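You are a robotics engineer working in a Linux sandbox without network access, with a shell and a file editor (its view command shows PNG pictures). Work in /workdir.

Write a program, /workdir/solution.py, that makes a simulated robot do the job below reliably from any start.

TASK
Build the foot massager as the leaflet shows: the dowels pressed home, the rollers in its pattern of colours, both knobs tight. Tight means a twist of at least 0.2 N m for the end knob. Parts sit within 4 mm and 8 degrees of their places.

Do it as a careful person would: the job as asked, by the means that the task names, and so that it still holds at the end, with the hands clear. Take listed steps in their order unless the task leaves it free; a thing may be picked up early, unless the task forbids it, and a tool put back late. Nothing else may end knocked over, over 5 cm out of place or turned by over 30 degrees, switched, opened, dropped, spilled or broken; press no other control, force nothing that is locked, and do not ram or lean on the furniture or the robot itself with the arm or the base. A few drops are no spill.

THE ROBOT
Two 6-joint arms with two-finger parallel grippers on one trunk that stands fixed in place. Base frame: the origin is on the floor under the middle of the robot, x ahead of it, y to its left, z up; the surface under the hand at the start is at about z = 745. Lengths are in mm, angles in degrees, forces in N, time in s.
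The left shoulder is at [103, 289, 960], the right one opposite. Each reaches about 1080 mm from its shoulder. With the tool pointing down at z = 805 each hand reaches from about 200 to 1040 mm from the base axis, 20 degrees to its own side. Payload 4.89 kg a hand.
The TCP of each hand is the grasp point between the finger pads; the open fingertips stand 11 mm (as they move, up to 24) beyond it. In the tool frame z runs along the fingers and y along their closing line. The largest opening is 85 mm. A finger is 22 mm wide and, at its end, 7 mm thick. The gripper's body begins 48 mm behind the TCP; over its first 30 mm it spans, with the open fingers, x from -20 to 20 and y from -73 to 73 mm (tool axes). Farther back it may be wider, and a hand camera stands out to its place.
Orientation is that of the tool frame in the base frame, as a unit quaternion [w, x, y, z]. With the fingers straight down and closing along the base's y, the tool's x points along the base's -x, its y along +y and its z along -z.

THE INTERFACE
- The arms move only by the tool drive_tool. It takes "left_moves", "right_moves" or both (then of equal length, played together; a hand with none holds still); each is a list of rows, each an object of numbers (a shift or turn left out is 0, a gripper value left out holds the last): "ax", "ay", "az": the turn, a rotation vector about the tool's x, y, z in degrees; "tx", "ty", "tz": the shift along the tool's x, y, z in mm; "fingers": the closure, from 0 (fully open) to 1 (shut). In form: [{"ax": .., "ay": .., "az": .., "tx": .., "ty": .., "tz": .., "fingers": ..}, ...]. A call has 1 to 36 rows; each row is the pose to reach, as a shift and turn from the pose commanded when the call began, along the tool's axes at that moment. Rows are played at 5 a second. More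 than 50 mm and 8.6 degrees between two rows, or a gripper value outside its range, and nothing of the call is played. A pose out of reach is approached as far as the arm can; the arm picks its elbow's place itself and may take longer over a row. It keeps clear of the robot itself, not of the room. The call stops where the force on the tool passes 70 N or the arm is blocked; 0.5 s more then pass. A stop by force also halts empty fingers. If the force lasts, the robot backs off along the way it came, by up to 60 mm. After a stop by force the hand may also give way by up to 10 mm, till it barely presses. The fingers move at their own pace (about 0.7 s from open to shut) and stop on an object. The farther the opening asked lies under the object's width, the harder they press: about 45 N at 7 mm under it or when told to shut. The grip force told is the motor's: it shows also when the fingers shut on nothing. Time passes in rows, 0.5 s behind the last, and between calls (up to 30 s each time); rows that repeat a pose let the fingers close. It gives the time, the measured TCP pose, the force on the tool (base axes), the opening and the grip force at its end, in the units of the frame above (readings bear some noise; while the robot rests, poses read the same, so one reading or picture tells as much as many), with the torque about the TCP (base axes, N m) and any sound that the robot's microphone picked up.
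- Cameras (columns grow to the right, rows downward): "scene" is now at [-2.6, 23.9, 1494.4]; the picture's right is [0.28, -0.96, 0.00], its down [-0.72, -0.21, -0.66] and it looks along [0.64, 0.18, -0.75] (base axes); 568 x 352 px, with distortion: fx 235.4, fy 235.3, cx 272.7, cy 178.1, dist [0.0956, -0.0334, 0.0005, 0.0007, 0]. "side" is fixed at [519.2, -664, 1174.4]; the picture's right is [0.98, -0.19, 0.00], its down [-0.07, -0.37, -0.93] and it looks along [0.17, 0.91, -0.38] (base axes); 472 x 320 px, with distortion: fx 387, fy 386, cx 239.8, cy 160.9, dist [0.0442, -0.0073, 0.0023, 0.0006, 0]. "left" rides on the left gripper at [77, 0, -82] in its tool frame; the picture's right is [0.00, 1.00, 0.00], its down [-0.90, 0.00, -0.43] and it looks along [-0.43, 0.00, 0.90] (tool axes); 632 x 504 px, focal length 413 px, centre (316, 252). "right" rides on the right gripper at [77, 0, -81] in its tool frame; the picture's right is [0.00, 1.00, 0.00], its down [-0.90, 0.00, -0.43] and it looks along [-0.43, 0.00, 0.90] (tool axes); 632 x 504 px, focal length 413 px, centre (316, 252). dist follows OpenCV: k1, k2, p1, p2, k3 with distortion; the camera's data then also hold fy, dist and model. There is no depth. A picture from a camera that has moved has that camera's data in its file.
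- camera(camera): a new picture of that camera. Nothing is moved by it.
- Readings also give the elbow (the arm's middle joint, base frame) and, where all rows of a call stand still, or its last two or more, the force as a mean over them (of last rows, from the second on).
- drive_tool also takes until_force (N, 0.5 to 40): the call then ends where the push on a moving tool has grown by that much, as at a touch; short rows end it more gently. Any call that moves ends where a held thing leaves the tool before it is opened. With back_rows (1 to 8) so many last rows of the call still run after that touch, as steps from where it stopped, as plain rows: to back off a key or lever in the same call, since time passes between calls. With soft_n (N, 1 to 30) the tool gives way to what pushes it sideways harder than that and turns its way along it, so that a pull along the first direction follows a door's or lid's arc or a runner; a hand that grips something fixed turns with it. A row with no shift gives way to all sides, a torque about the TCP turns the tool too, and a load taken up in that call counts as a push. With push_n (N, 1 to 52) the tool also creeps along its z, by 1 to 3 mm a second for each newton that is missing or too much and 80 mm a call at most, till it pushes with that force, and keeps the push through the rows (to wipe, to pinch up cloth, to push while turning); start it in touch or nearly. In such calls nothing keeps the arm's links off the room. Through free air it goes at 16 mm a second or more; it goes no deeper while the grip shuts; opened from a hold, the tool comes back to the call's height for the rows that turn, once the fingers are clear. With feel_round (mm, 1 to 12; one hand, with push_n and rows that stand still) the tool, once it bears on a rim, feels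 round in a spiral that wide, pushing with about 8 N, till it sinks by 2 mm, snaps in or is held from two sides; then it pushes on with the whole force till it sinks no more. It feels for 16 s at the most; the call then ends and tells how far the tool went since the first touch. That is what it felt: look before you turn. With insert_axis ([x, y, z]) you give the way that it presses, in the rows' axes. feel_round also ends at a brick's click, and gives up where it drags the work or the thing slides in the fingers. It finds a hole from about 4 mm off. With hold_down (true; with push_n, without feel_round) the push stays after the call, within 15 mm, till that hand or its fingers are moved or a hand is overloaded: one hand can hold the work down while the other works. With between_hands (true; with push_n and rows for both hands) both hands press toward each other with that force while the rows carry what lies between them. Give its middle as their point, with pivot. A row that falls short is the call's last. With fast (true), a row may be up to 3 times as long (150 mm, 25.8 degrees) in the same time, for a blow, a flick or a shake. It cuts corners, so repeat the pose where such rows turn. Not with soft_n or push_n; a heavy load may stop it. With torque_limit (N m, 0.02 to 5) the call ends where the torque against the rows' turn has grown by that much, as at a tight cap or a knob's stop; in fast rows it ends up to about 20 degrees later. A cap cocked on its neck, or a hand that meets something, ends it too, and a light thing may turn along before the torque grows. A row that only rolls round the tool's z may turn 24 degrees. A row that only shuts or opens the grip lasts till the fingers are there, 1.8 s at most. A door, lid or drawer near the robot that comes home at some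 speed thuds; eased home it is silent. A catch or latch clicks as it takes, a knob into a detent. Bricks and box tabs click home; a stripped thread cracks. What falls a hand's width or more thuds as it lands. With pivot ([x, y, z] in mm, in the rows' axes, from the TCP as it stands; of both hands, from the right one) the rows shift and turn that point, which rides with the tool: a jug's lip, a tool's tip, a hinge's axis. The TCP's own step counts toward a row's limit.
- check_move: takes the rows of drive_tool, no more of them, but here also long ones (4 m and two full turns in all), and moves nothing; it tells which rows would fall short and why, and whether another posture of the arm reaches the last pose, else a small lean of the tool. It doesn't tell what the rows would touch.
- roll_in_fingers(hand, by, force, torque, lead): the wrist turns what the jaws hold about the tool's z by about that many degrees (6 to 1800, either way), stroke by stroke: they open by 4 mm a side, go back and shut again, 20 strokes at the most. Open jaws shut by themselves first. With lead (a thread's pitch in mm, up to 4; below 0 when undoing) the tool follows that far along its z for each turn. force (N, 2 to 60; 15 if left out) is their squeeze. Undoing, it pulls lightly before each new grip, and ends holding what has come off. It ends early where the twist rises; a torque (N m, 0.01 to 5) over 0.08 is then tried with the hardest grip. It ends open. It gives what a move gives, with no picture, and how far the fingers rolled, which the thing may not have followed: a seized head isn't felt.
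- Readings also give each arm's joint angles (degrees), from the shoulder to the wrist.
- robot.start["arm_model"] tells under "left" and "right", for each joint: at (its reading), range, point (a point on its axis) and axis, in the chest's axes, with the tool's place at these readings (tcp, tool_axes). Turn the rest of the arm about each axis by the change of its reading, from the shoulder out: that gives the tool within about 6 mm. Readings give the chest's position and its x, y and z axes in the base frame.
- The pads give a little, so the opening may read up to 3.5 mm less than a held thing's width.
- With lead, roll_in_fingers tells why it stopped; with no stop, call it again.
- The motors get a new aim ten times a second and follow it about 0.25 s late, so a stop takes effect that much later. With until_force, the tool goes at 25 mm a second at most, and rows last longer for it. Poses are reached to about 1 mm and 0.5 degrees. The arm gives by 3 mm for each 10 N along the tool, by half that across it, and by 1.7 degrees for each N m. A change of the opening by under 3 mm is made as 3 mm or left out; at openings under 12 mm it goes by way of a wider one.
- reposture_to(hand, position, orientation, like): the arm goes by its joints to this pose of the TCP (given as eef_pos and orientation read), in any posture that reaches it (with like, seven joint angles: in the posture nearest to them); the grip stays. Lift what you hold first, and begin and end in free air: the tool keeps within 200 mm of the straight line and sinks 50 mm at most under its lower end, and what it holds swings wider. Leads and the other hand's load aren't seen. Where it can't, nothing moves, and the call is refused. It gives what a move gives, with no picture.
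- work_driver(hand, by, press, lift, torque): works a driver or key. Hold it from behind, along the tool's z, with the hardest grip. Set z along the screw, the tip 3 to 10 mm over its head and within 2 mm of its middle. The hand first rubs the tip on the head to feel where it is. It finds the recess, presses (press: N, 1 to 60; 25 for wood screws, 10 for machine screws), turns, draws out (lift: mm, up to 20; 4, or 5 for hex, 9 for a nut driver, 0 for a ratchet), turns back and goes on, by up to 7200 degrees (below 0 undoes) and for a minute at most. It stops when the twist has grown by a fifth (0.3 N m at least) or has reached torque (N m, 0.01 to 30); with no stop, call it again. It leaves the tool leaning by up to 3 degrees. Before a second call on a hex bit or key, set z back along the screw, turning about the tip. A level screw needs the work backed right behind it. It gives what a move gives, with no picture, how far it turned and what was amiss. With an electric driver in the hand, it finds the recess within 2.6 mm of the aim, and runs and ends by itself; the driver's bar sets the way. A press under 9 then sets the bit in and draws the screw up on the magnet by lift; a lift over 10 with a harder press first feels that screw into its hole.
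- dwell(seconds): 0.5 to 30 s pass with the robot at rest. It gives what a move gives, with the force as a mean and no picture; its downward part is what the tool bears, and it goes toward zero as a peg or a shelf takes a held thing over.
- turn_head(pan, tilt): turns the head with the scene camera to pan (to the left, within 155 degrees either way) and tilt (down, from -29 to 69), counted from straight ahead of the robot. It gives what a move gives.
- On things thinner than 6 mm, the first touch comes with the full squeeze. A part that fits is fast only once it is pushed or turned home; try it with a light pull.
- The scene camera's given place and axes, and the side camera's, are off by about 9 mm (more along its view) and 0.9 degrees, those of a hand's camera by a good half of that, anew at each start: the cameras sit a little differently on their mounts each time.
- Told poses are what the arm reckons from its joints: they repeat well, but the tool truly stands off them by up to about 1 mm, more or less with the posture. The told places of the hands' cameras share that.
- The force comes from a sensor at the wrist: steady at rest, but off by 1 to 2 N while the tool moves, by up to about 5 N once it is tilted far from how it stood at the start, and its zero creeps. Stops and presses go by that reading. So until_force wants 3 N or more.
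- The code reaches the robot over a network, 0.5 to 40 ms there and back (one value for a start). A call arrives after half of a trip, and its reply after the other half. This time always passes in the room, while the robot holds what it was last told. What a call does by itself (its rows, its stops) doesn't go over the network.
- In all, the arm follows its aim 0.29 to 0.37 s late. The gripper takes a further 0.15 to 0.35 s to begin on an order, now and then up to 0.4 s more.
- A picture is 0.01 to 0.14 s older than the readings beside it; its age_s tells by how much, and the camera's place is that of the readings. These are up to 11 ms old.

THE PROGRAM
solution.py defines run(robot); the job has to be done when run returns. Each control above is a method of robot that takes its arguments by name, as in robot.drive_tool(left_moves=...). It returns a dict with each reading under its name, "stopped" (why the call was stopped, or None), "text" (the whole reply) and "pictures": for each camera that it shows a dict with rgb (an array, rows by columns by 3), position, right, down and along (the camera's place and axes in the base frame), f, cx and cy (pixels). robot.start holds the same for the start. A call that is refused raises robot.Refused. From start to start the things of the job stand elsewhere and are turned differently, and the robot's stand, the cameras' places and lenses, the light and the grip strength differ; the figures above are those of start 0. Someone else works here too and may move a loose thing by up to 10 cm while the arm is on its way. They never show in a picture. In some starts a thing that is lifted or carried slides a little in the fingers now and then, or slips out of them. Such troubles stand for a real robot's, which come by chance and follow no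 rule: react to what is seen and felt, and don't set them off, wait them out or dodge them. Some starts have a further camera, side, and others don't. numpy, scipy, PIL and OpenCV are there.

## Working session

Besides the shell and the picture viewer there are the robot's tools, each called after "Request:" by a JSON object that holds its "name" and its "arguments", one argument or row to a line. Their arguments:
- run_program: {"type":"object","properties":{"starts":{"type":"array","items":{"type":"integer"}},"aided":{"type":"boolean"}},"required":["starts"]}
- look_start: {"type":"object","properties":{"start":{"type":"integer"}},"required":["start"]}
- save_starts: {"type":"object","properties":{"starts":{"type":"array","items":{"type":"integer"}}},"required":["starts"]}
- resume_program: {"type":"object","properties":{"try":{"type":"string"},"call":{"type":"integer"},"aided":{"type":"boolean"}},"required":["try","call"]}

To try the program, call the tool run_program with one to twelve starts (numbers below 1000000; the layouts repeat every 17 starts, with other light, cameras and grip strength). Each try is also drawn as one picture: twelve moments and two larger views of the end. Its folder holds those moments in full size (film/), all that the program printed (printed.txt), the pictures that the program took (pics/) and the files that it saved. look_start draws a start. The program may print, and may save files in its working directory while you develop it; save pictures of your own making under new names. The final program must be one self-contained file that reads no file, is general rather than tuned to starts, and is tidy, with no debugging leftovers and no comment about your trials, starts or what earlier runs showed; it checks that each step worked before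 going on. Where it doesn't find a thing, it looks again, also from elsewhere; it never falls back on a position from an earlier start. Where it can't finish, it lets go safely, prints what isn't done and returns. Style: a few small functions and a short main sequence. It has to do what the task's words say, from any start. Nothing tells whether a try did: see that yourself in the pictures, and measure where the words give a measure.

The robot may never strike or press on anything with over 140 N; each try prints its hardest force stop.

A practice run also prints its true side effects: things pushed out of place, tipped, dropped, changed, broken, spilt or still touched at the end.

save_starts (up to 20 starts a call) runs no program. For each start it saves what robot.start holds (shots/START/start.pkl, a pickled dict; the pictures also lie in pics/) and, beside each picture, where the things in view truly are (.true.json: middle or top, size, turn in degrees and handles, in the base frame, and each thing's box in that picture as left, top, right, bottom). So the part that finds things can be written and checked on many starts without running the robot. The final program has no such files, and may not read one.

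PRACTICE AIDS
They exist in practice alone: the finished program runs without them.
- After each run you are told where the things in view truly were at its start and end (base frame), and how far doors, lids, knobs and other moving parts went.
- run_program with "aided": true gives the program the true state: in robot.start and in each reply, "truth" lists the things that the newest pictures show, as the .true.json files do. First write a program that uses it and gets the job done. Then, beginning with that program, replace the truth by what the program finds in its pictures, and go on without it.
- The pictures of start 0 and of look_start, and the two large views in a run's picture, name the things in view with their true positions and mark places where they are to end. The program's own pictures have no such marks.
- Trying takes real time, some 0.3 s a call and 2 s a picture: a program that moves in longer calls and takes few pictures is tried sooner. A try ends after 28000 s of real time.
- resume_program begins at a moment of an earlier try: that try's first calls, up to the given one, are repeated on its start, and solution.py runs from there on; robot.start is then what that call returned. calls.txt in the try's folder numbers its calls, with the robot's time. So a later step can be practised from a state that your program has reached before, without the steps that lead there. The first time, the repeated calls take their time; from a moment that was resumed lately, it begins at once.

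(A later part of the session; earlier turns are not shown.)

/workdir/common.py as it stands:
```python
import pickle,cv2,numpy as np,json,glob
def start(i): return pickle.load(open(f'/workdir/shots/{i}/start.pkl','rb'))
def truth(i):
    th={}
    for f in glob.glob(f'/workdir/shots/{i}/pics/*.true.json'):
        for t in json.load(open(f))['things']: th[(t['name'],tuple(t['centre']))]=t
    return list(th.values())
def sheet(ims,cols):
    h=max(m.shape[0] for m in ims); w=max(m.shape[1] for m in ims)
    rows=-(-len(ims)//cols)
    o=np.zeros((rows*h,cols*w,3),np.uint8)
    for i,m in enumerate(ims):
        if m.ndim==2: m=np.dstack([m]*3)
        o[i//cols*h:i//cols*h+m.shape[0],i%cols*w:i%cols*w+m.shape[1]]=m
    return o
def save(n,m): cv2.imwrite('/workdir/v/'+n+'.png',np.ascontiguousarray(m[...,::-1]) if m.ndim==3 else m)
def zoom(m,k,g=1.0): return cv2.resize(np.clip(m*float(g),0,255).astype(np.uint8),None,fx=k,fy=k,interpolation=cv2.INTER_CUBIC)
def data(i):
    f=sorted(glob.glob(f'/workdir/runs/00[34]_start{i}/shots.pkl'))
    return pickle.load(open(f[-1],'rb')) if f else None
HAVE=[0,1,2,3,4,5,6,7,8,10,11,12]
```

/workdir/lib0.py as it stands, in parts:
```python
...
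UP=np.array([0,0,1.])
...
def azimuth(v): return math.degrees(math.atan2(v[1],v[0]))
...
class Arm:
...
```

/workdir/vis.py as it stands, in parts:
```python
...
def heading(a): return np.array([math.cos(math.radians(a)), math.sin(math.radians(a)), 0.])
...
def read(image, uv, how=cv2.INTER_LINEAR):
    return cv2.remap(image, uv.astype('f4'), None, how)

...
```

View /workdir/v/a.png

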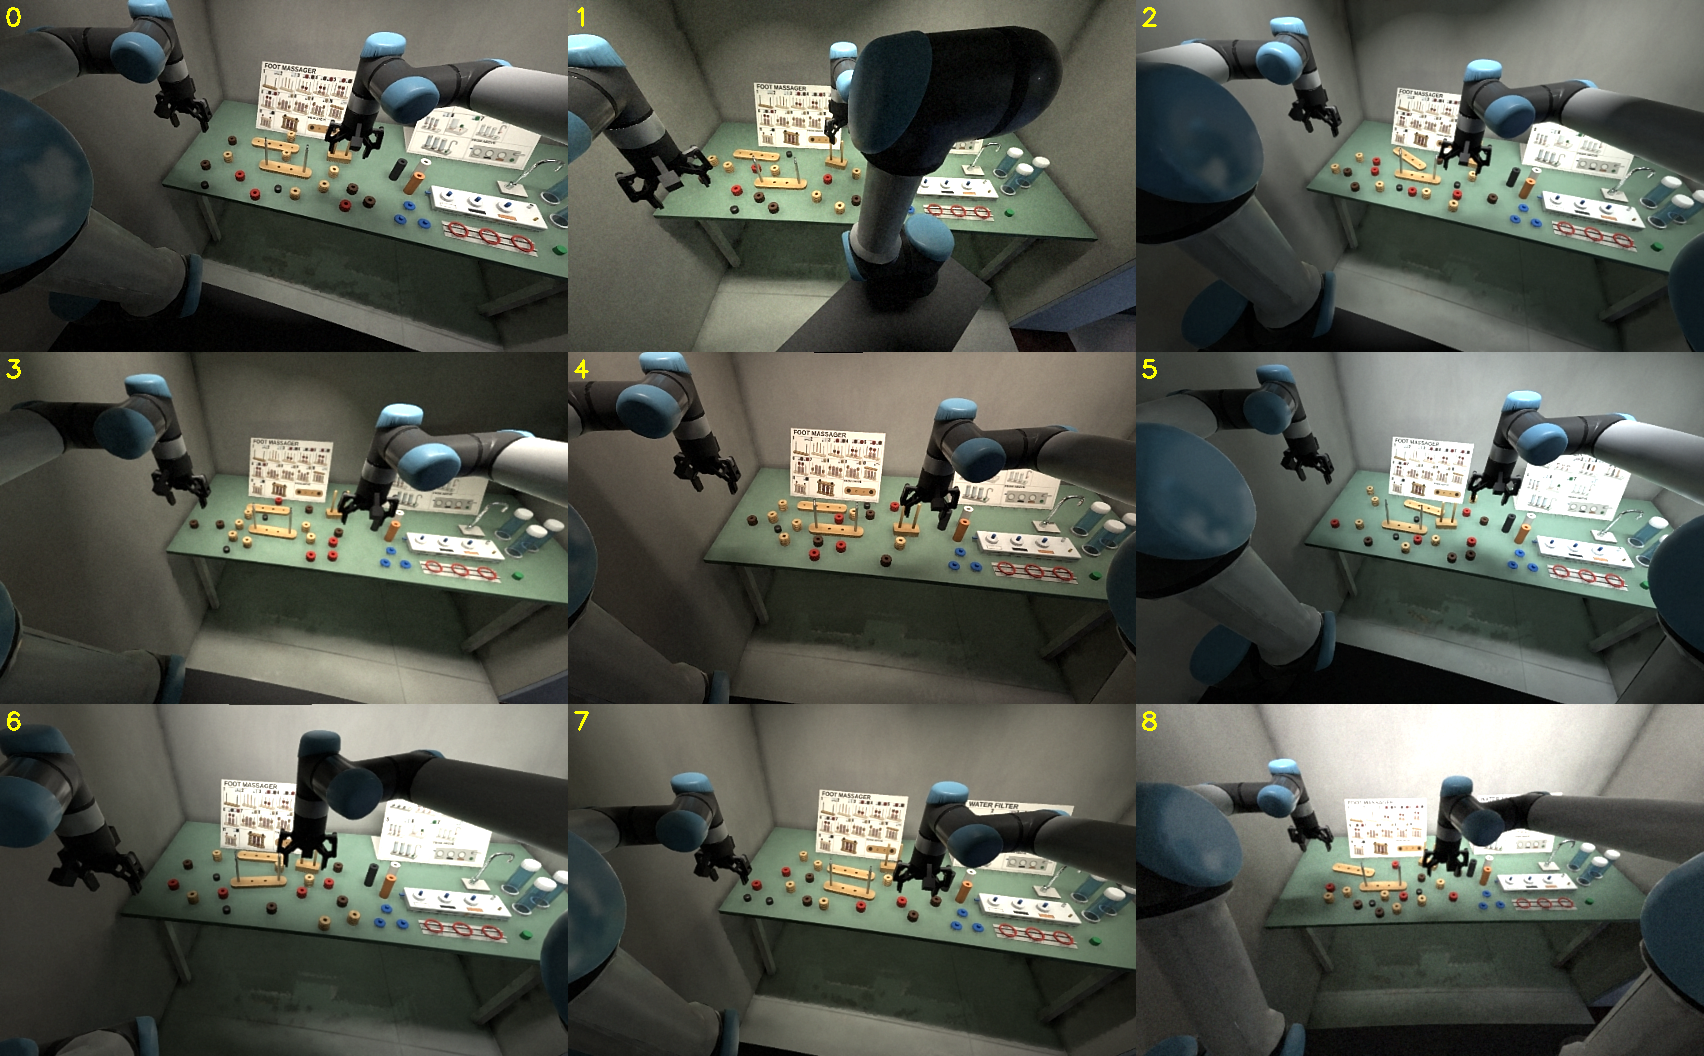

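View /workdir/v/b.png

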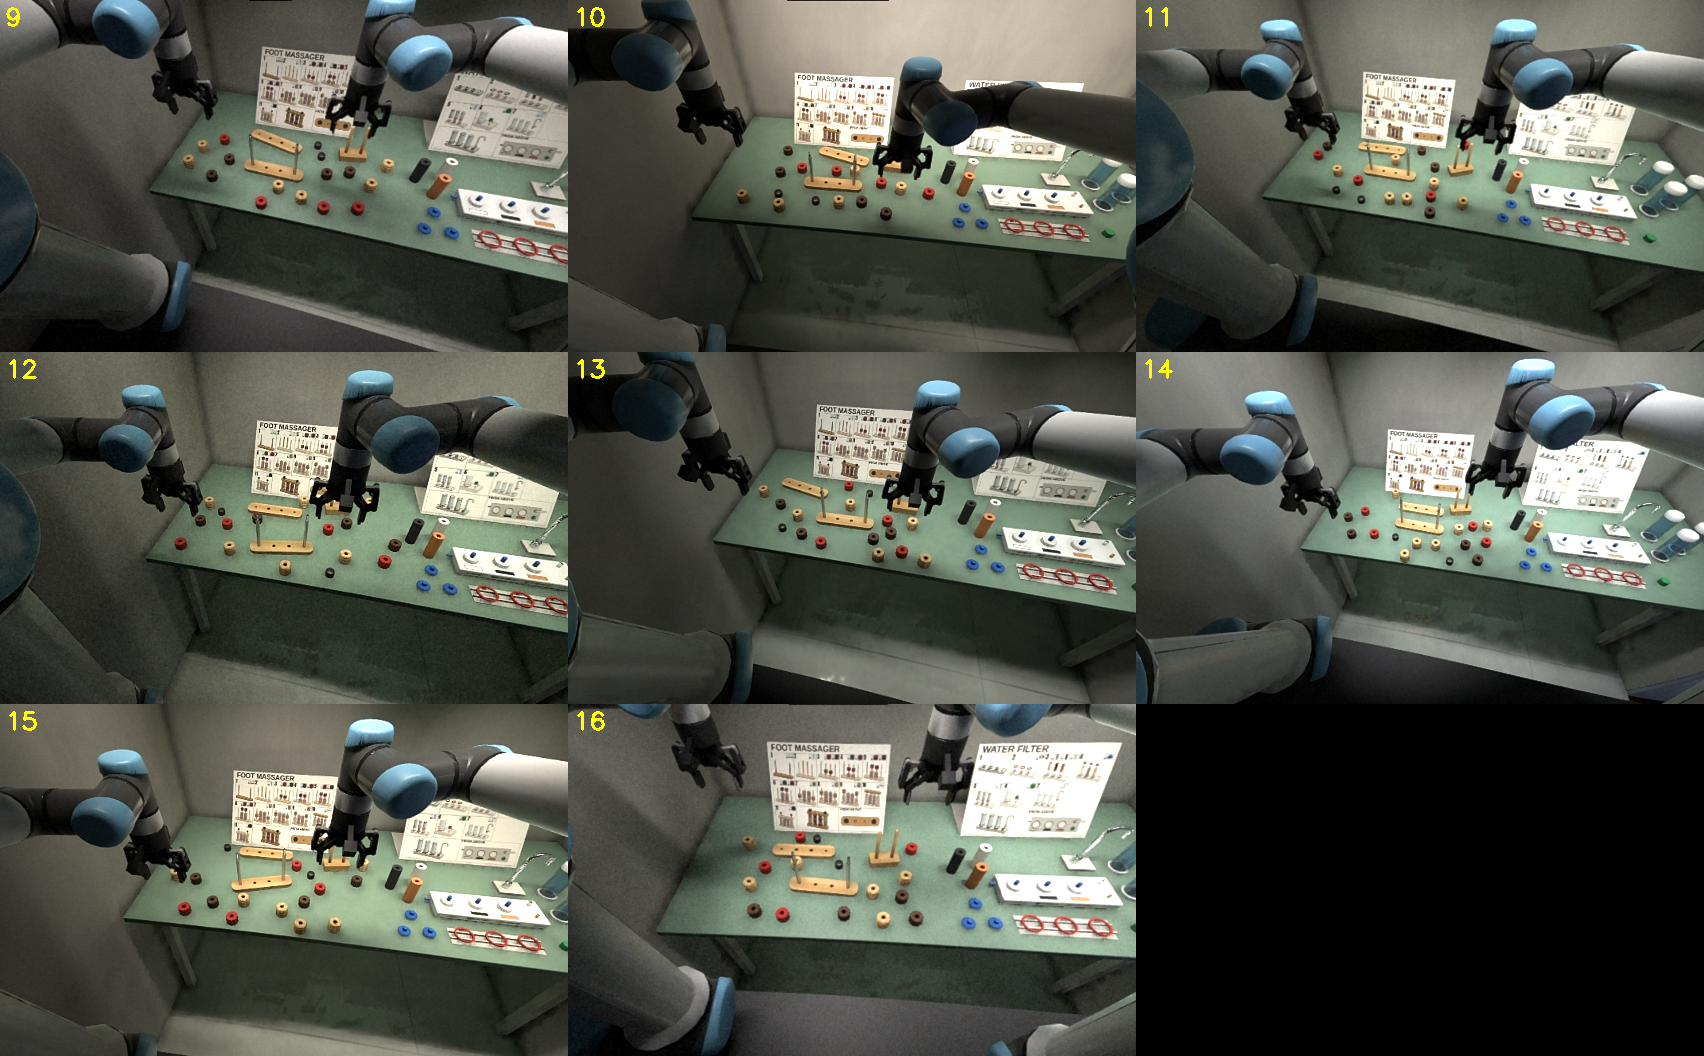

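```bash
cd /workdir && cat exp1.py; python3 -c "
from common import *
D=data(3)
print([(p['tag'],p.get('side'),p.get('tcp',np.zeros(3)).round().tolist(),round(p.get('yaw',0)),p.get('tilt')) for p in D])
save('a',sheet([zoom(p['rgb'],.75,1.3) for p in D if p['tag'] in('survey','calib')][:12],4))
S=pickle.load(open('runs/006_start0/shots.pkl','rb'))
print([(i,p['tag']) for i,p in enumerate(S)])
save('b',sheet([zoom(S[i]['rgb'],.75,1.3) for i in (0,1,2,3,4,5,12,13,14,15,16,17)],4))
"
```

```text
def run(robot):
    A=[Arm(robot,'left'),Arm(robot,'right')]
    fr=[t for t in robot.start['truth'] if 'frame' in t['name']][0]
    c=np.array([*fr['centre'][:2],745.]); ah=-45 if c[1]<-200 else 0
    u,v=heading(ah),heading(ah+90)
    shots=[]; log=open('log.txt','w')
    def go(a,p,*k):
        o=a.go(p,*k); d,roll,az=a.ik(a.p,a.R)
        print(a.side,np.round(p),k,np.round(a.p-p,1),o['stopped'],o[a.side+'_joint angles'],round(d),round(roll,1),round(az,1),file=log)
    def park(a):
        go(a,[*a.p[:2],max(a.p[2],1090)]); go(a,a.base+heading(ah-a.sign*25)*380+UP*150,ah,0)
    for a in A: park(a)
    p=robot.camera(camera='scene')['pictures']['scene']; p['tag']='scene'; shots.append(p)
    for a in A:
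        for dv in ((330,110,-110) if a.sign>0 else (-330,-110,110)):
            for du in (-140,40):
                p=c+u*du+v*dv+UP*335
                if a.ok(p,ah):
                    go(a,p,ah,0); shots.append(dict(a.snap(),tag='survey'))
        for yaw,tilt,dist in ((0,-10,420),(-60,0,380),(-130,15,370),(130,15,370),(60,0,380),(0,25,370)):
            p=a.aim(c,ah+yaw,tilt,dist)
            if a.ok(p,ah+yaw,tilt):
                go(a,p,ah+yaw,tilt); shots.append(dict(a.snap(),tag='calib'))
        p=c+u*20+UP*280
        if a.ok(p,ah,-25) and not any(s['tag']=='leaflet' for s in shots):
            go(a,p,ah,-25); shots.append(dict(a.snap(),tag='leaflet'))
        park(a)
    pickle.dump(shots,open('shots.pkl','wb')); log.close()
[('scene', None, [0.0, 0.0, 0.0], 0, None), ('survey', 'left', [591.0, 437.0, 1084.0], 0, 0), ('survey', 'left', [637.0, 444.0, 1084.0], 0, 0), ('survey', 'left', [614.0, 256.0, 1080.0], 0, 0), ('survey', 'left', [795.0, 256.0, 1081.0], 0, 0), ('survey', 'left', [616.0, 36.0, 1080.0], 0, 0), ('calib', 'left', [600.0, 146.0, 1019.0], 0, -10), ('calib', 'left', [712.0, 220.0, 1006.0], -60, 0), ('calib', 'left', [764.0, 157.0, 1010.0], -130, 15), ('calib', 'left', [764.0, 135.0, 1010.0], 130, 15), ('calib', 'left', [712.0, 71.0, 1006.0], 60, 0), ('leaflet', 'left', [775.0, 146.0, 1025.0], 0, -25), ('survey', 'right', [615.0, -184.0, 1079.0], 0, 0), ('survey', 'right', [795.0, -184.0, 1080.0], 0, 0), ('survey', 'right', [615.0, 37.0, 1080.0], 0, 0), ('calib', 'right', [602.0, 145.0, 1020.0], 0, -10), ('calib', 'right', [764.0, 157.0, 1009.0], -130, 15), ('calib', 'right', [712.0, 71.0, 1006.0], 60, 0)]
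[(0, 'dowel_above'), (1, 'dowel_gripped'), (2, 'dowel_held'), (3, 'dowel_over'), (4, 'dowel_in'), (5, 'after'), (6, 'dowel_above'), (7, 'dowel_gripped'), (8, 'dowel_held'), (9, 'dowel_over'), (10, 'dowel_in'), (11, 'after'), (12, 'roller_above'), (13, 'roller_gripped'), (14, 'roller_held'), (15, 'roller_frame'), (16, 'roller_over'), (17, 'roller_down'), (18, 'after'), (19, 'roller_above'), (20, 'roller_gripped'), (21, 'roller_held'), (22, 'roller_frame'), (23, 'roller_over'), (24, 'roller_down'), (25, 'after'), (26, 'roller_above'), (27, 'roller_gripped'), (28, 'roller_held'), (29, 'roller_frame'), (30, 'roller_over'), (31, 'roller_down'), (32, 'after'), (33, 'roller_above'), (34, 'roller_gripped'), (35, 'roller_held'), (36, 'roller_frame'), (37, 'roller_over'), (38, 'roller_down'), (39, 'after'), (40, 'roller_above'), (41, 'roller_gripped'), (42, 'roller_held'), (43, 'roller_frame'), (44, 'roller_over'), (45, 'roller_down'), (46, 'after'), (47, 'roller_above'), (48, 'roller_gripped'), (49, 'roller_held'), (50, 'roller_frame'), (51, 'roller_over'), (52, 'roller_down'), (53, 'after')]
```

View /workdir/v/a.png

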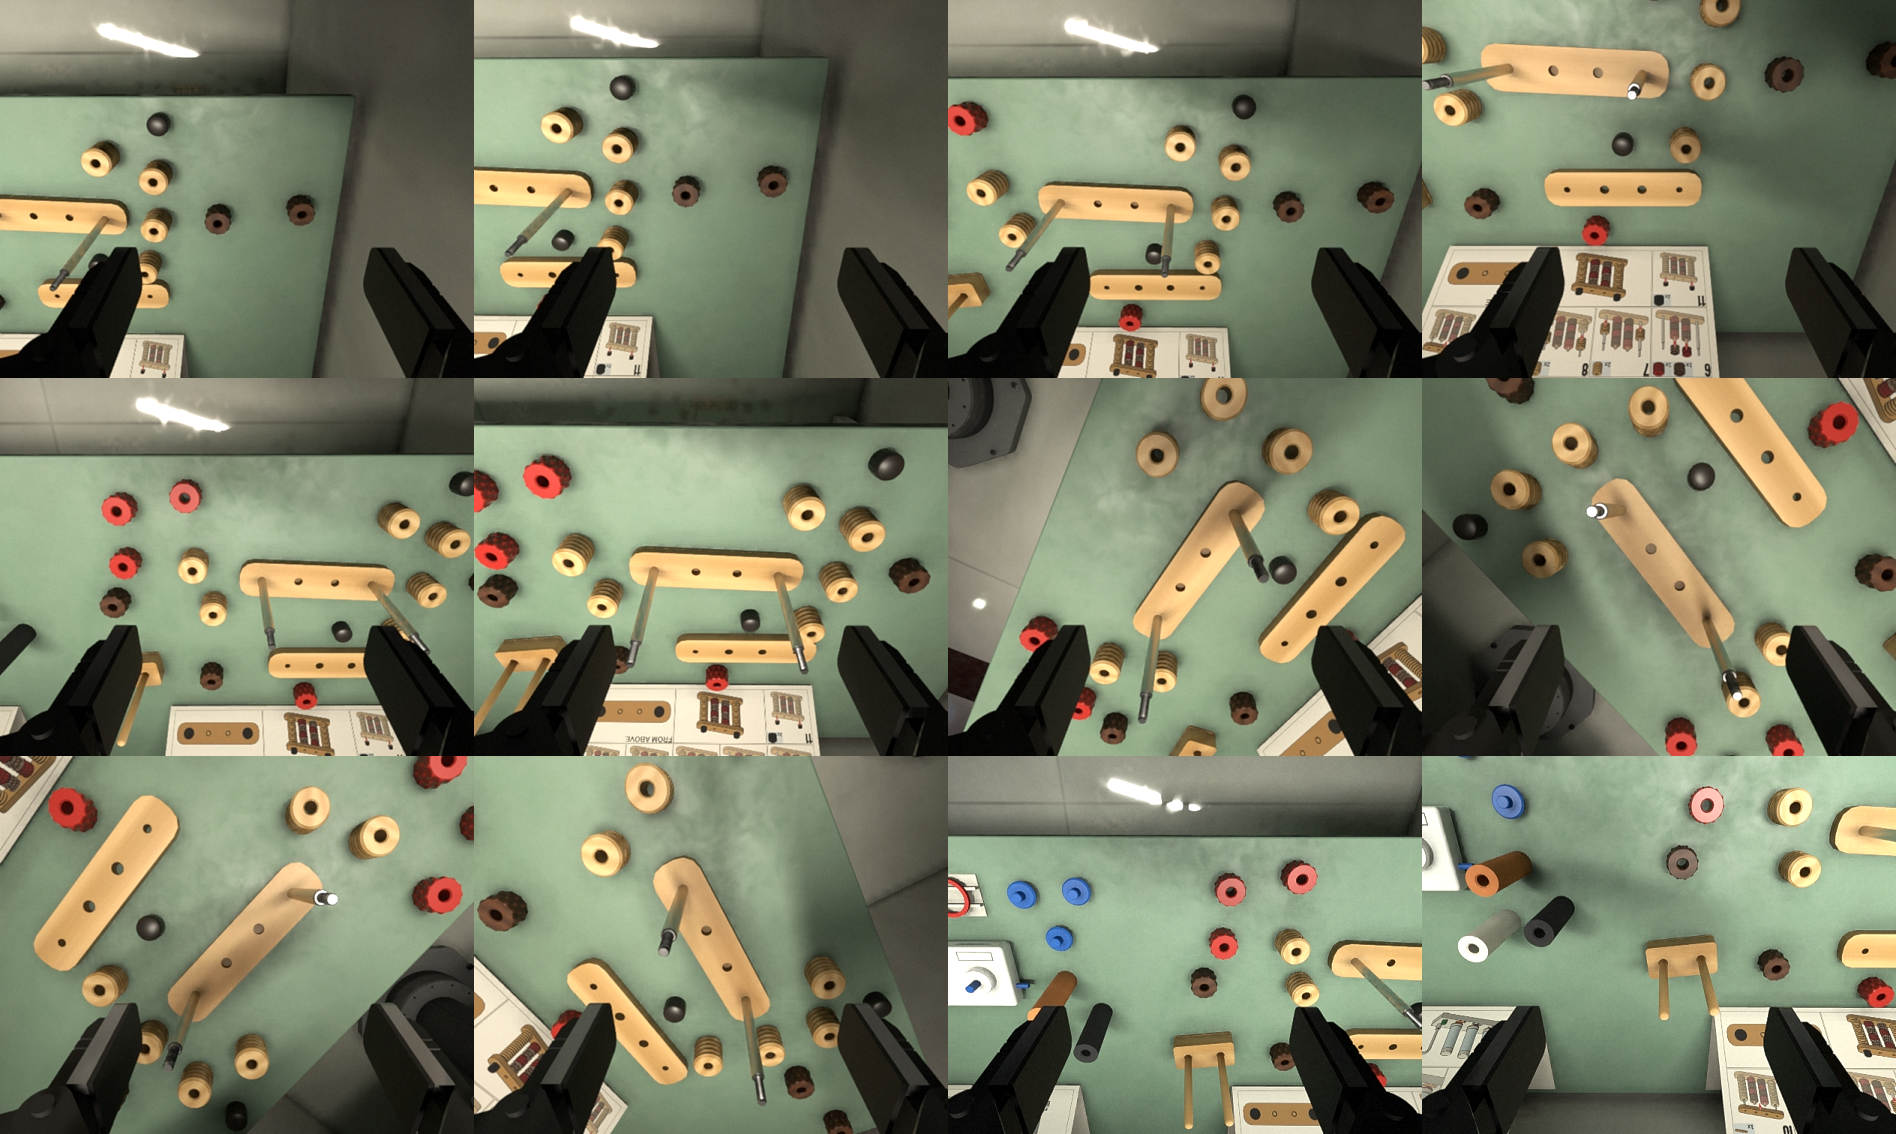

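View /workdir/v/b.png

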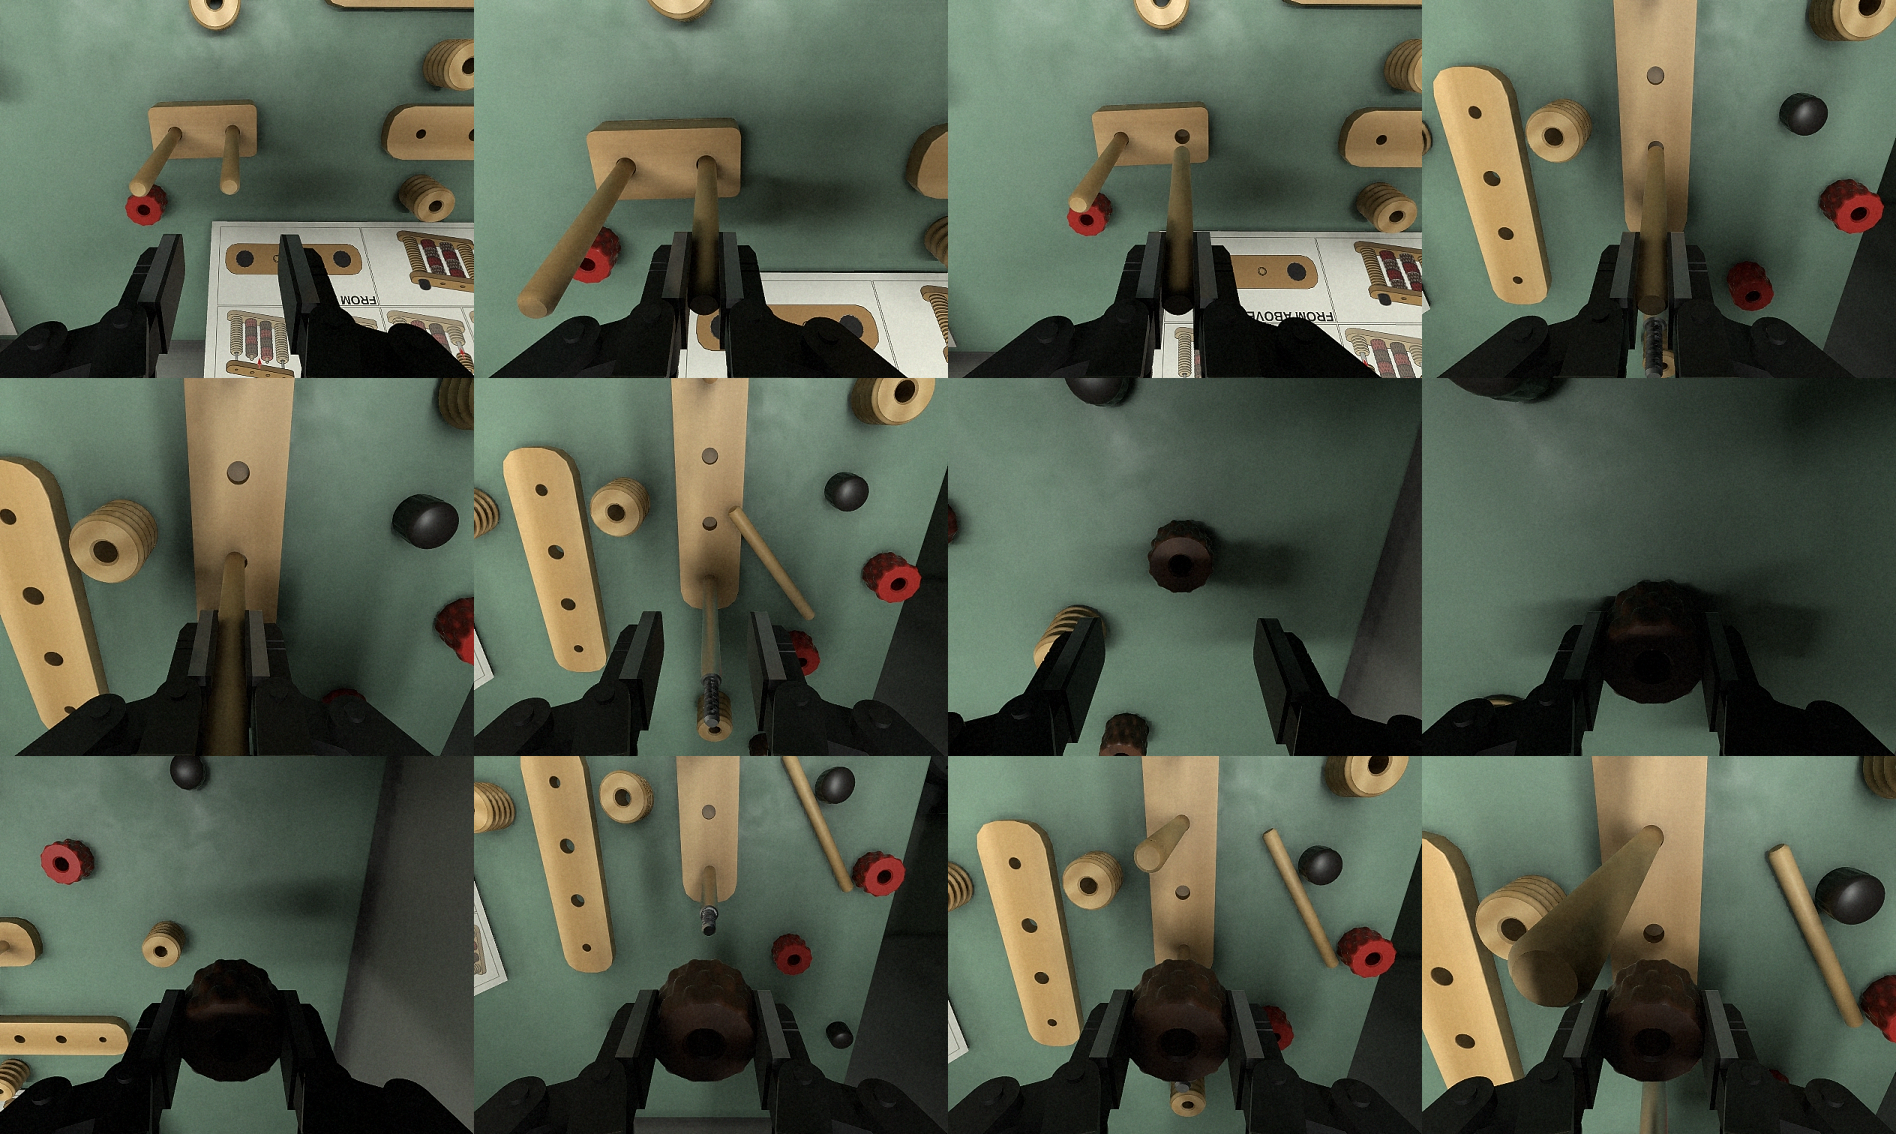

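```bash
cd /workdir && python3 -c "
from common import *
np.set_printoptions(suppress=True,precision=2,linewidth=220)
C=pickle.load(open('cal.pkl','rb')); print(C[0,'left'],C[0,'right'])
for t in truth(0): print(t)
" | cut -c1-260
cat > exp4.py <<'E'
def run(robot):
    L,Rr=Arm(robot,'left'),Arm(robot,'right')
    shots=[]; log=open('log.txt','w')
    def say(tag,o):
        extra=[l for l in o['text'].split('\n') if not l.startswith(('left_','right','chest','head','left joints','t:'))]
        print(tag,'t',o['t'],L.p,'yaw',round(azimuth(-L.R[:,0]),1),'F',L.F,'M',o['left_moment'],'gap',L.gap,o['left_grasp_force'],o['stopped'],extra,[k for k in o if not k.startswith(('left','right','chest','head'))] if 'roll' in tag else '',file=log,flush=True)
    def go(tag,*a,**k):
        o=L.go(*a,**k); say(tag,o); return o
    def snap(tag): shots.append(dict(L.snap(),tag=tag))
    Rr.go([560,-45,1090]); Rr.go([400,-480,1100])
    rail,ryaw=RAIL; fr,fyaw=FRAME
    L.go([*rail,1000],ryaw,-10,f=.1); L.go([*rail,850],ryaw,0); snap('rail_above')
    go('down',[*rail,769],until_force=6); go('grip',L.p,f=1,hold=5); snap('rail_gripped')
    go('lift',[*rail,960],step=20); snap('rail_held')
    L.go([*fr,960],fyaw); go('fine',[*fr,940]);go('fine',[*fr,940]); snap('rail_over')
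    go('touch',[*fr,900],until_force=8,step=5); snap('rail_on')
    go('open',L.p,f=.1,hold=4); L.go(L.p+UP*100); snap('after')
    knob=(565.5,166.5)
    L.go([*knob,1000],0,0,f=.4); L.go([*knob,850]); snap('knob_above')
    go('down',[*knob,775],until_force=6); go('grip',L.p,f=1,hold=5); snap('knob_gripped'); L.go([*knob,990]); snap('knob_held')
    rod=np.array(fr)+heading(fyaw+90)[:2]*81
    L.go([*rod,990],90); go('fine',[*rod,950]); go('fine',[*rod,950]); snap('knob_over')
    go('touch',[*rod,915],until_force=5,step=5); snap('knob_on')
    for k in range(4):
        o=robot.roll_in_fingers(hand='left',by=1800,force=15,torque=.3,lead=1.25); L.read(o); say('roll',o); snap('rolled')
    L.yaw=azimuth(-L.R[:,0]); L.go(L.p+UP*100); snap('after')
    pickle.dump(shots,open('shots.pkl','wb'))
E
```

```text
[  2.08  -1.88   1.21  -0.3   -0.01  -0.44   0.02  -0.   678.63 165.03 -89.96 813.67 245.21 -89.98] [  5.57   2.28  -6.44  -0.35  -0.13  -0.23   0.07  -0.   679.12 165.19 -90.03 814.07 245.17 -90.07]
{'name': 'massager frame', 'centre': [680.0, 165.0, 827.0], 'size': [226.0, 54.0, 164.0], 'yaw': -90.0, 'tilt': 0, 'foot_top_z': [745.0, 909.0], 'box': [0, 284, 187, 336]}
{'name': 'ribbed roller', 'centre': [554.0, 96.0, 765.0], 'size': [39.0, 39.0, 40.0], 'yaw': -57.0, 'tilt': 0, 'foot_top_z': [745.0, 785.0], 'box': [0, 191, 5, 215]}
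{'name': 'ribbed roller', 'centre': [883.0, 184.0, 765.0], 'size': [39.0, 39.0, 40.0], 'yaw': -158.0, 'tilt': 0, 'foot_top_z': [745.0, 785.0], 'box': [125, 427, 151, 469]}
{'name': 'ribbed roller', 'centre': [618.0, -5.0, 765.0], 'size': [39.0, 39.0, 40.0], 'yaw': -3.0, 'tilt': 0, 'foot_top_z': [745.0, 785.0]}
{'name': 'brown studded roller', 'centre': [608.0, 498.0, 760.0], 'size': [39.0, 39.0, 30.0], 'yaw': -134.0, 'tilt': 0, 'foot_top_z': [745.0, 775.0], 'box': [368, 233, 411, 278]}
{'name': 'red studded roller', 'centre': [513.0, 244.0, 760.0], 'size': [39.0, 39.0, 30.0], 'yaw': 142.0, 'tilt': 0, 'foot_top_z': [745.0, 775.0], 'box': [91, 136, 148, 186]}
{'name': 'brown studded roller', 'centre': [592.0, -176.0, 760.0], 'size': [39.0, 39.0, 30.0], 'yaw': 179.0, 'tilt': 0, 'foot_top_z': [745.0, 775.0]}
{'name': 'red studded roller', 'centre': [895.0, -115.0, 760.0], 'size': [39.0, 39.0, 30.0], 'yaw': 80.0, 'tilt': 0, 'foot_top_z': [745.0, 775.0]}
{'name': 'red studded roller', 'centre': [588.0, 334.0, 760.0], 'size': [39.0, 39.0, 30.0], 'yaw': 95.0, 'tilt': 0, 'foot_top_z': [745.0, 775.0], 'box': [203, 213, 248, 260]}
{'name': 'brown studded roller', 'centre': [639.0, -114.0, 760.0], 'size': [39.0, 39.0, 30.0], 'yaw': 4.0, 'tilt': 0, 'foot_top_z': [745.0, 775.0]}
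{'name': 'red studded roller', 'centre': [552.0, -93.0, 760.0], 'size': [39.0, 39.0, 30.0], 'yaw': -72.0, 'tilt': 0, 'foot_top_z': [745.0, 775.0]}
{'name': 'brown studded roller', 'centre': [788.0, 448.0, 760.0], 'size': [39.0, 39.0, 30.0], 'yaw': -118.0, 'tilt': 0, 'foot_top_z': [745.0, 775.0], 'box': [318, 368, 353, 409]}
{'name': 'ribbed roller', 'centre': [675.0, 421.0, 765.0], 'size': [39.0, 39.0, 40.0], 'yaw': -11.0, 'tilt': 0, 'foot_top_z': [745.0, 785.0], 'box': [293, 288, 332, 337]}
{'name': 'ribbed roller', 'centre': [705.0, -34.0, 765.0], 'size': [39.0, 39.0, 40.0], 'yaw': -117.0, 'tilt': 0, 'foot_top_z': [745.0, 785.0]}
{'name': 'ribbed roller', 'centre': [751.0, 176.0, 765.0], 'size': [39.0, 39.0, 40.0], 'yaw': -105.0, 'tilt': 0, 'foot_top_z': [745.0, 785.0], 'box': [76, 343, 112, 373]}
{'name': 'side rail', 'centre': [815.0, 245.0, 753.0], 'size': [226.0, 54.0, 16.0], 'yaw': -90.0, 'tilt': 0, 'foot_top_z': [745.0, 761.0], 'box': [148, 379, 264, 421]}
```

```bash
cd /workdir && (cat lib0.py; echo "RAIL=((813.7,245.2),90); FRAME=((678.6,165.0),90)"; cat exp4.py) > solution.py && sed -i 's/heading(fyaw+90)\[:2\]\*81/heading(fyaw)[:2]*81/' solution.py
```

```text
(no output)
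```

Request:
{"name": "run_program", "arguments": {
  "starts": [0],
  "aided": true
}}

```text
start 0: the program ran to its end; ended at 318 s after 43 calls; force stops 0; side effects: fm roller0 on the floor; picture: runs/007_start0/film.png
truly, at the start (base frame, mm): massager frame middle [680.0, 165.0, 827.0], turned -90.0 degrees; ribbed roller middle [554.0, 96.0, 765.0], turned -57.0 degrees; ribbed roller middle [883.0, 184.0, 765.0], turned -158.0 degrees; ribbed roller middle [618.0, -5.0, 765.0], turned -3.0 degrees; brown studded roller middle [608.0, 498.0, 760.0], turned -134.0 degrees; red studded roller middle [513.0, 244.0, 760.0], turned 142.0 degrees; brown studded roller middle [592.0, -176.0, 760.0], turned 179.0 degrees; red studded roller middle [895.0, -115.0, 760.0], turned 80.0 degrees; red studded roller middle [588.0, 334.0, 760.0], turned 95.0 degrees; brown studded roller middle [639.0, -114.0, 760.0], turned 4.0 degrees; red studded roller middle [552.0, -93.0, 760.0], turned -72.0 degrees; brown studded roller middle [788.0, 448.0, 760.0], turned -118.0 degrees; ribbed roller middle [675.0, 421.0, 765.0], turned -11.0 degrees; ribbed roller middle [705.0, -34.0, 765.0], turned -117.0 degrees; ribbed roller middle [751.0, 176.0, 765.0], turned -105.0 degrees; side rail middle [815.0, 245.0, 753.0], turned -90.0 degrees
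truly, at the end (base frame, mm): massager frame middle [603.0, 199.0, 827.0], turned -148.0 degrees; ribbed roller middle [1093.0, 309.0, 20.0], turned 77.0 degrees; ribbed roller middle [884.0, 183.0, 765.0], turned -158.0 degrees; ribbed roller middle [618.0, -5.0, 765.0], turned -3.0 degrees; brown studded roller middle [608.0, 498.0, 760.0], turned -134.0 degrees; red studded roller middle [526.0, 401.0, 760.0], turned -96.0 degrees; brown studded roller middle [592.0, -176.0, 760.0], turned 179.0 degrees; red studded roller middle [895.0, -115.0, 760.0], turned 80.0 degrees; red studded roller middle [888.0, 289.0, 760.0], turned -122.0 degrees; brown studded roller middle [639.0, -114.0, 760.0], turned 4.0 degrees; red studded roller middle [552.0, -93.0, 760.0], turned -72.0 degrees; brown studded roller middle [788.0, 448.0, 760.0], turned -118.0 degrees; ribbed roller middle [740.0, 453.0, 765.0], turned 63.0 degrees; ribbed roller middle [705.0, -34.0, 765.0], turned -117.0 degrees; ribbed roller middle [497.0, 118.0, 765.0], turned 123.0 degrees; side rail middle [603.0, 200.0, 891.0], turned -148.0 degrees
```

```bash
cd /workdir && cat runs/007_start0/log.txt | cut -c1-700; python3 -c "
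from common import *
S=pickle.load(open('runs/007_start0/shots.pkl','rb'))
print([(i,p['tag']) for i,p in enumerate(S)])
save('b',sheet([zoom(p['rgb'],.75,1.3) for p in S],4))
"
```

```text
down t 14.1 [813.6 244.9 768.5] yaw 89.6 F [-0.3 -0.2  0.2] M [0.0, -0.03, 0.0] gap 76.6 0.1 None [] 
grip t 16.7 [813.6 244.9 768.7] yaw 90.1 F [-0.1  0.5 -0.3] M [0.09, 0.05, 0.06] gap 54.1 44.4 None [] 
lift t 19.6 [813.9 244.9 960.2] yaw 90.2 F [ 0.2  0.  -1.8] M [0.02, 0.03, -0.03] gap 54.1 44.4 None [] 
fine t 22.5 [678.1 164.6 940.2] yaw 89.6 F [ 0.5  0.2 -1.1] M [-0.03, 0.06, 0.0] gap 54.1 44.5 None [] 
fine t 23.6 [679.3 165.1 939.8] yaw 90.2 F [-0.3  0.  -1.3] M [-0.01, -0.06, 0.01] gap 54.1 45.1 None [] 
touch t 26.1 [679.3 165.  906.7] yaw 90.2 F [-0.1  0.4  1.5] M [0.21, 0.0, 0.01] gap 54.1 44.2 stopped in row 9 (left hand): the force on the tool changed by as much as was asked; the commanded pose now lies on the row's line, as far along as the tool got ["stopped in row 9 (left hand): the force on the tool changed by as much as was asked; the commanded pose now lies on the row's line, as far along as the tool got"] 
open t 28.2 [679.3 165.  906.7] yaw 90.2 F [0.2 0.3 0.2] M [-0.06, 0.01, 0.0] gap 77.2 0.0 None [] 
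down t 38.7 [566.1 167.1 775.3] yaw 0.3 F [ 0.2 -0.4  0. ] M [0.04, 0.02, -0.01] gap 51.2 0.0 None [] 
grip t 40.6 [566.1 167.1 775.3] yaw -0.2 F [ 0.  -0.3 -0.2] M [0.02, -0.02, 0.01] gap 28.7 45.2 None [] 
fine t 47.6 [679.4 245.  949.7] yaw 90.0 F [ 0.1 -0.2 -0.2] M [0.0, 0.02, -0.01] gap 28.7 44.8 None [] 
fine t 48.7 [679.  246.2 949.7] yaw 90.0 F [ 0.4 -0.2  0. ] M [0.0, 0.05, 0.0] gap 28.7 45.0 None [] 
touch t 50.2 [678.6 246.6 939.4] yaw 90.0 F [ 0.3 -0.1  1.2] M [-0.01, 0.07, -0.01] gap 28.7 44.9 stopped in row 5 (left hand): the force on the tool changed by as much as was asked; the commanded pose now lies on the row's line, as far along as the tool got ["stopped in row 5 (left hand): the force on the tool changed by as much as was asked; the commanded pose now lies on the row's line, as far along as the tool got"] 
roll t 119.8 [678.4 245.9 937.1] yaw -159.1 F [ 0.1  0.  -0.3] M [0.0, 0.01, -0.01] gap 43.6 0.0 None ['fingers rolled: 1150.0', 'strokes: 7'] ['stopped', 'text', 't', 'fingers rolled', 'strokes', 'truth', 'pictures']
roll t 184.3 [678.1 246.5 935.4] yaw -158.7 F [ 0.3 -0.3 -0.8] M [0.04, 0.05, -0.01] gap 42.9 0.1 None ['fingers rolled: 900.0', 'strokes: 6'] ['stopped', 'text', 't', 'fingers rolled', 'strokes', 'truth', 'pictures']
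roll t 250.1 [676.6 246.2 935.7] yaw -159.8 F [ 0.  -0.4 -0.2] M [0.06, 0.01, -0.01] gap 43.2 0.0 None ['fingers rolled: 720.0', 'strokes: 7'] ['stopped', 'text', 't', 'fingers rolled', 'strokes', 'truth', 'pictures']
roll t 316.7 [675.5 243.6 936.6] yaw -159.3 F [ 0.5 -0.3 -0.3] M [0.03, 0.06, -0.01] gap 42.2 0.0 None ['heard: thud, thud', 'fingers rolled: 720.0', 'strokes: 7'] ['stopped', 'text', 't', 'heard', 'fingers rolled', 'strokes', 'truth', 'pictures']
[(0, 'rail_above'), (1, 'rail_gripped'), (2, 'rail_held'), (3, 'rail_over'), (4, 'rail_on'), (5, 'after'), (6, 'knob_above'), (7, 'knob_gripped'), (8, 'knob_held'), (9, 'knob_over'), (10, 'knob_on'), (11, 'rolled'), (12, 'rolled'), (13, 'rolled'), (14, 'rolled'), (15, 'after')]
```

View /workdir/v/b.png

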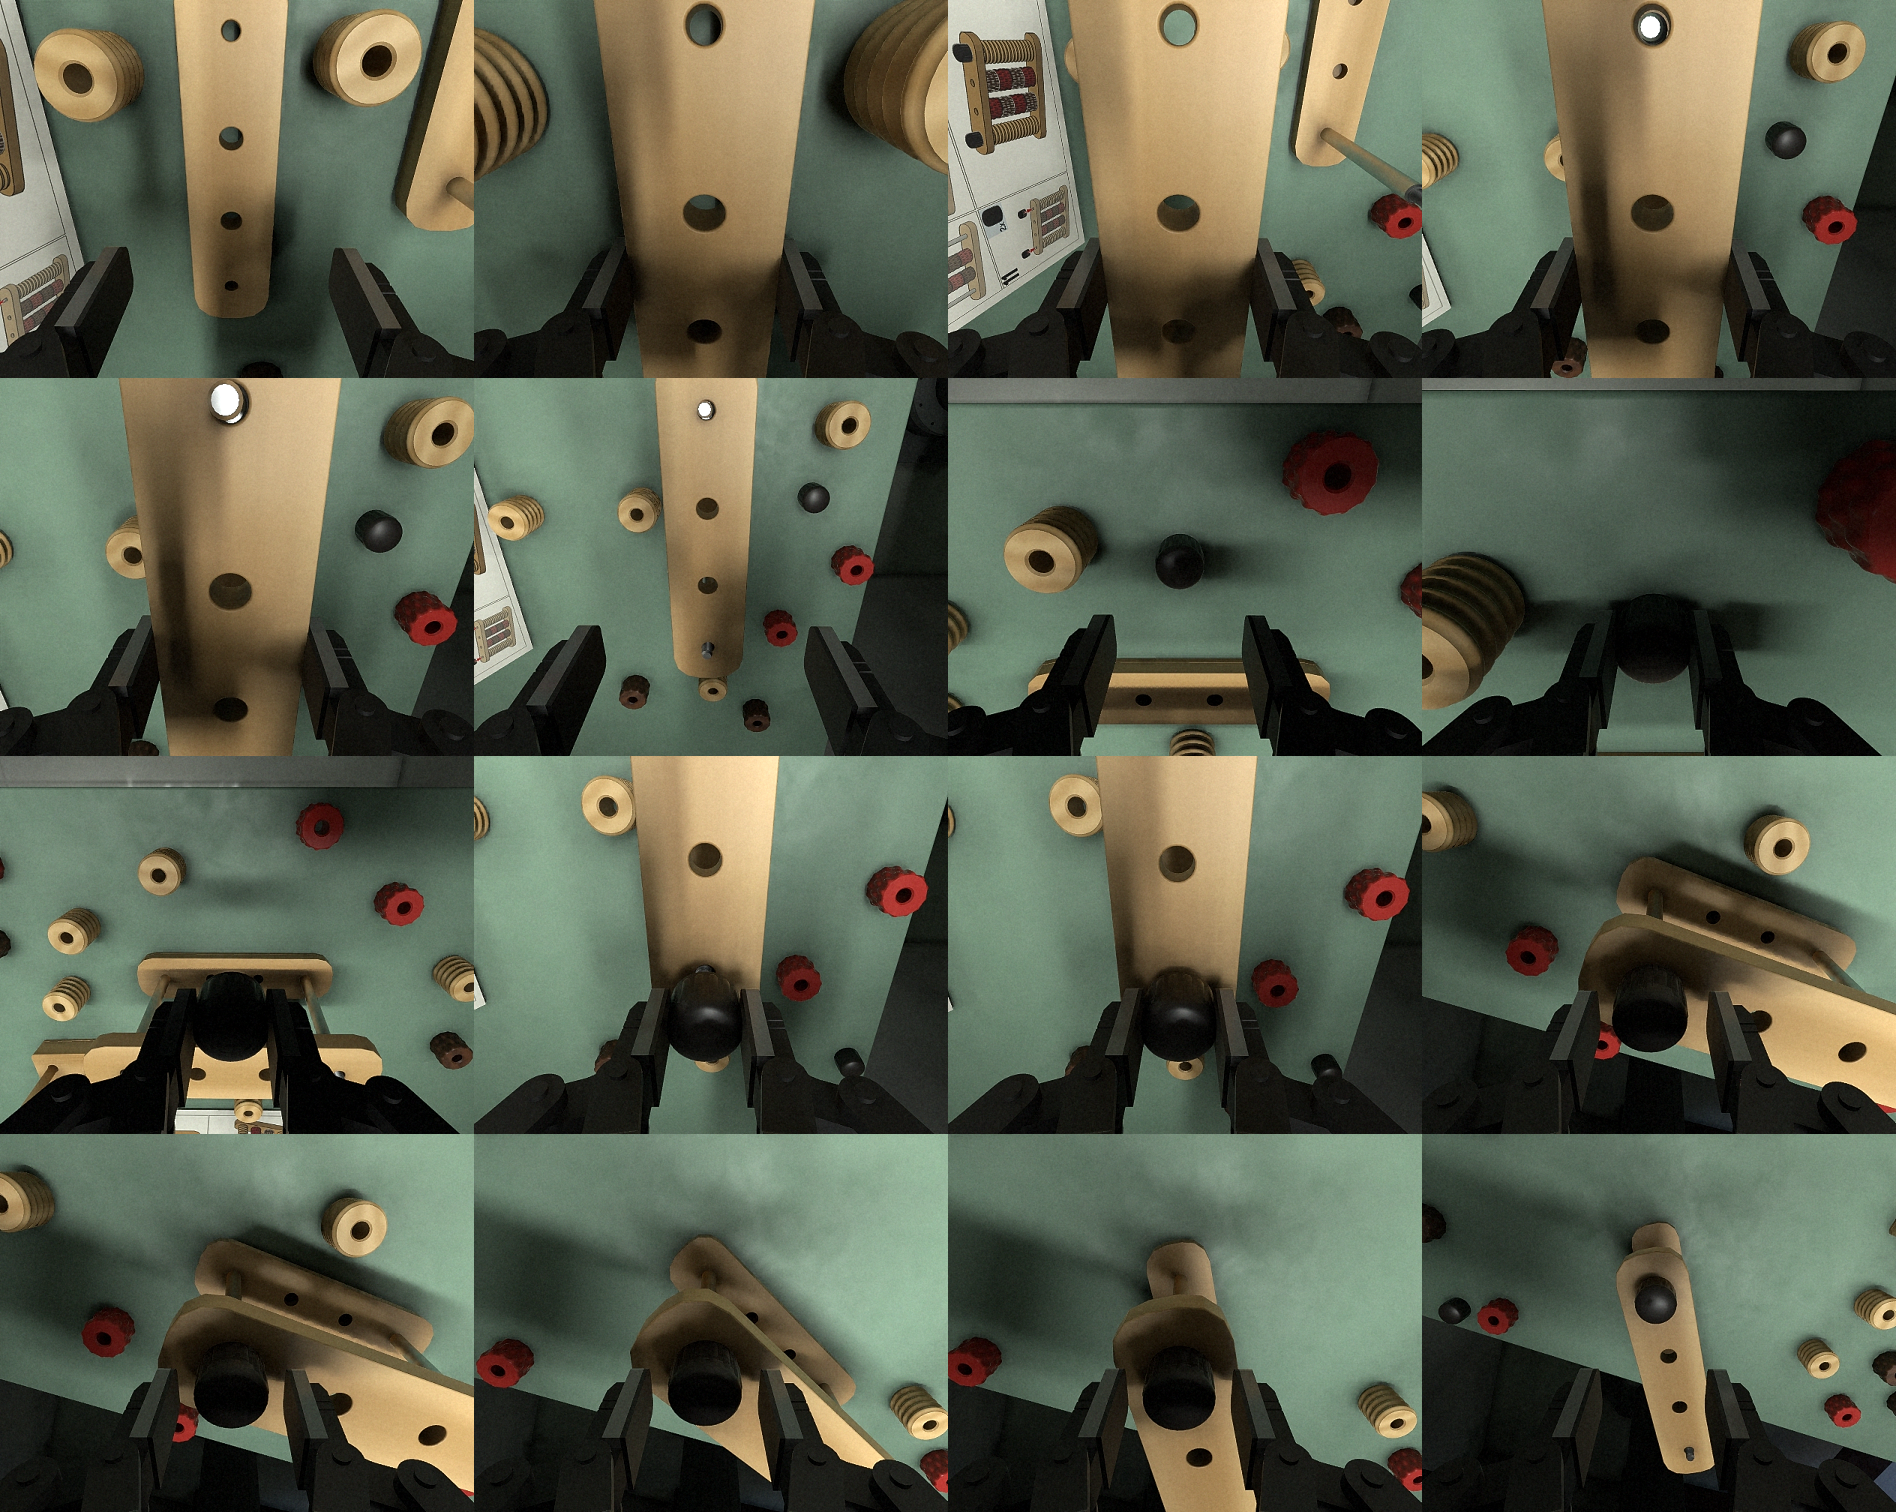

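```bash
cd /workdir && cut -c1-110 runs/007_start0/calls.txt | tail -18
cat > exp5.py <<'E'
def run(robot):
    L=Arm(robot,'left')
    shots=[]; log=open('log.txt','w')
    def say(tag,o):
        L.read(o)
        print(tag,'t',o['t'],L.p,'roll',o['left_joint angles'][-1],'yaw',round(azimuth(-L.R[:,0]),1),'F',L.F,'M',o['left_moment'],'gap',L.gap,o['left_grasp_force'],(o['stopped'] or '')[:75],o.get('heard'),file=log,flush=True); return o
    def snap(tag): shots.append(dict(L.snap(),tag=tag))
    def roll(tag,by,step=24,f=None,**kw):
        n=math.ceil(abs(by)/step); rows=[dict(az=by*(k+1)/n) for k in range(n)]
        return say(tag,robot.drive_tool(left_moves=rows,**kw))
    def grip(f): return say('grip',robot.drive_tool(left_moves=[{'fingers':f}]*2))
    say('start',robot.start)
    o=roll('first',90,push_n=4,torque_limit=.1)
    for k in range(14):
        grip(.52); roll('back',-270); grip(1)
        o=roll('turn',270,push_n=4,torque_limit=.1); 
        if k%3==0: snap('t')
        if o['stopped']: break
    snap('seated')
    grip(.52); roll('back',-90); grip(1)
    say('push',robot.drive_tool(left_moves=[{}]*8,push_n=12))
    for k in range(12):
        o=roll('tight',4,step=2,push_n=12)
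        if k%4==3: snap('tight')
    say('dwell',robot.dwell(seconds=1))
    for k in range(12):
        o=roll('undo',-4,step=2,push_n=12)
    snap('undone')
    pickle.dump(shots,open('shots.pkl','wb'))
E
cat lib0.py exp5.py > solution.py
```

```text
26 42.8 s drive_tool
27 42.8 s camera
28 46.3 s drive_tool
29 47.6 s drive_tool
30 48.7 s drive_tool
31 48.7 s camera
32 50.2 s drive_tool
33 50.2 s camera
34 119.8 s roll_in_fingers
35 119.8 s camera
36 184.3 s roll_in_fingers
37 184.3 s camera
38 250.1 s roll_in_fingers
39 250.2 s camera
40 316.7 s roll_in_fingers
41 316.7 s camera
42 318.2 s drive_tool
43 318.2 s camera
```

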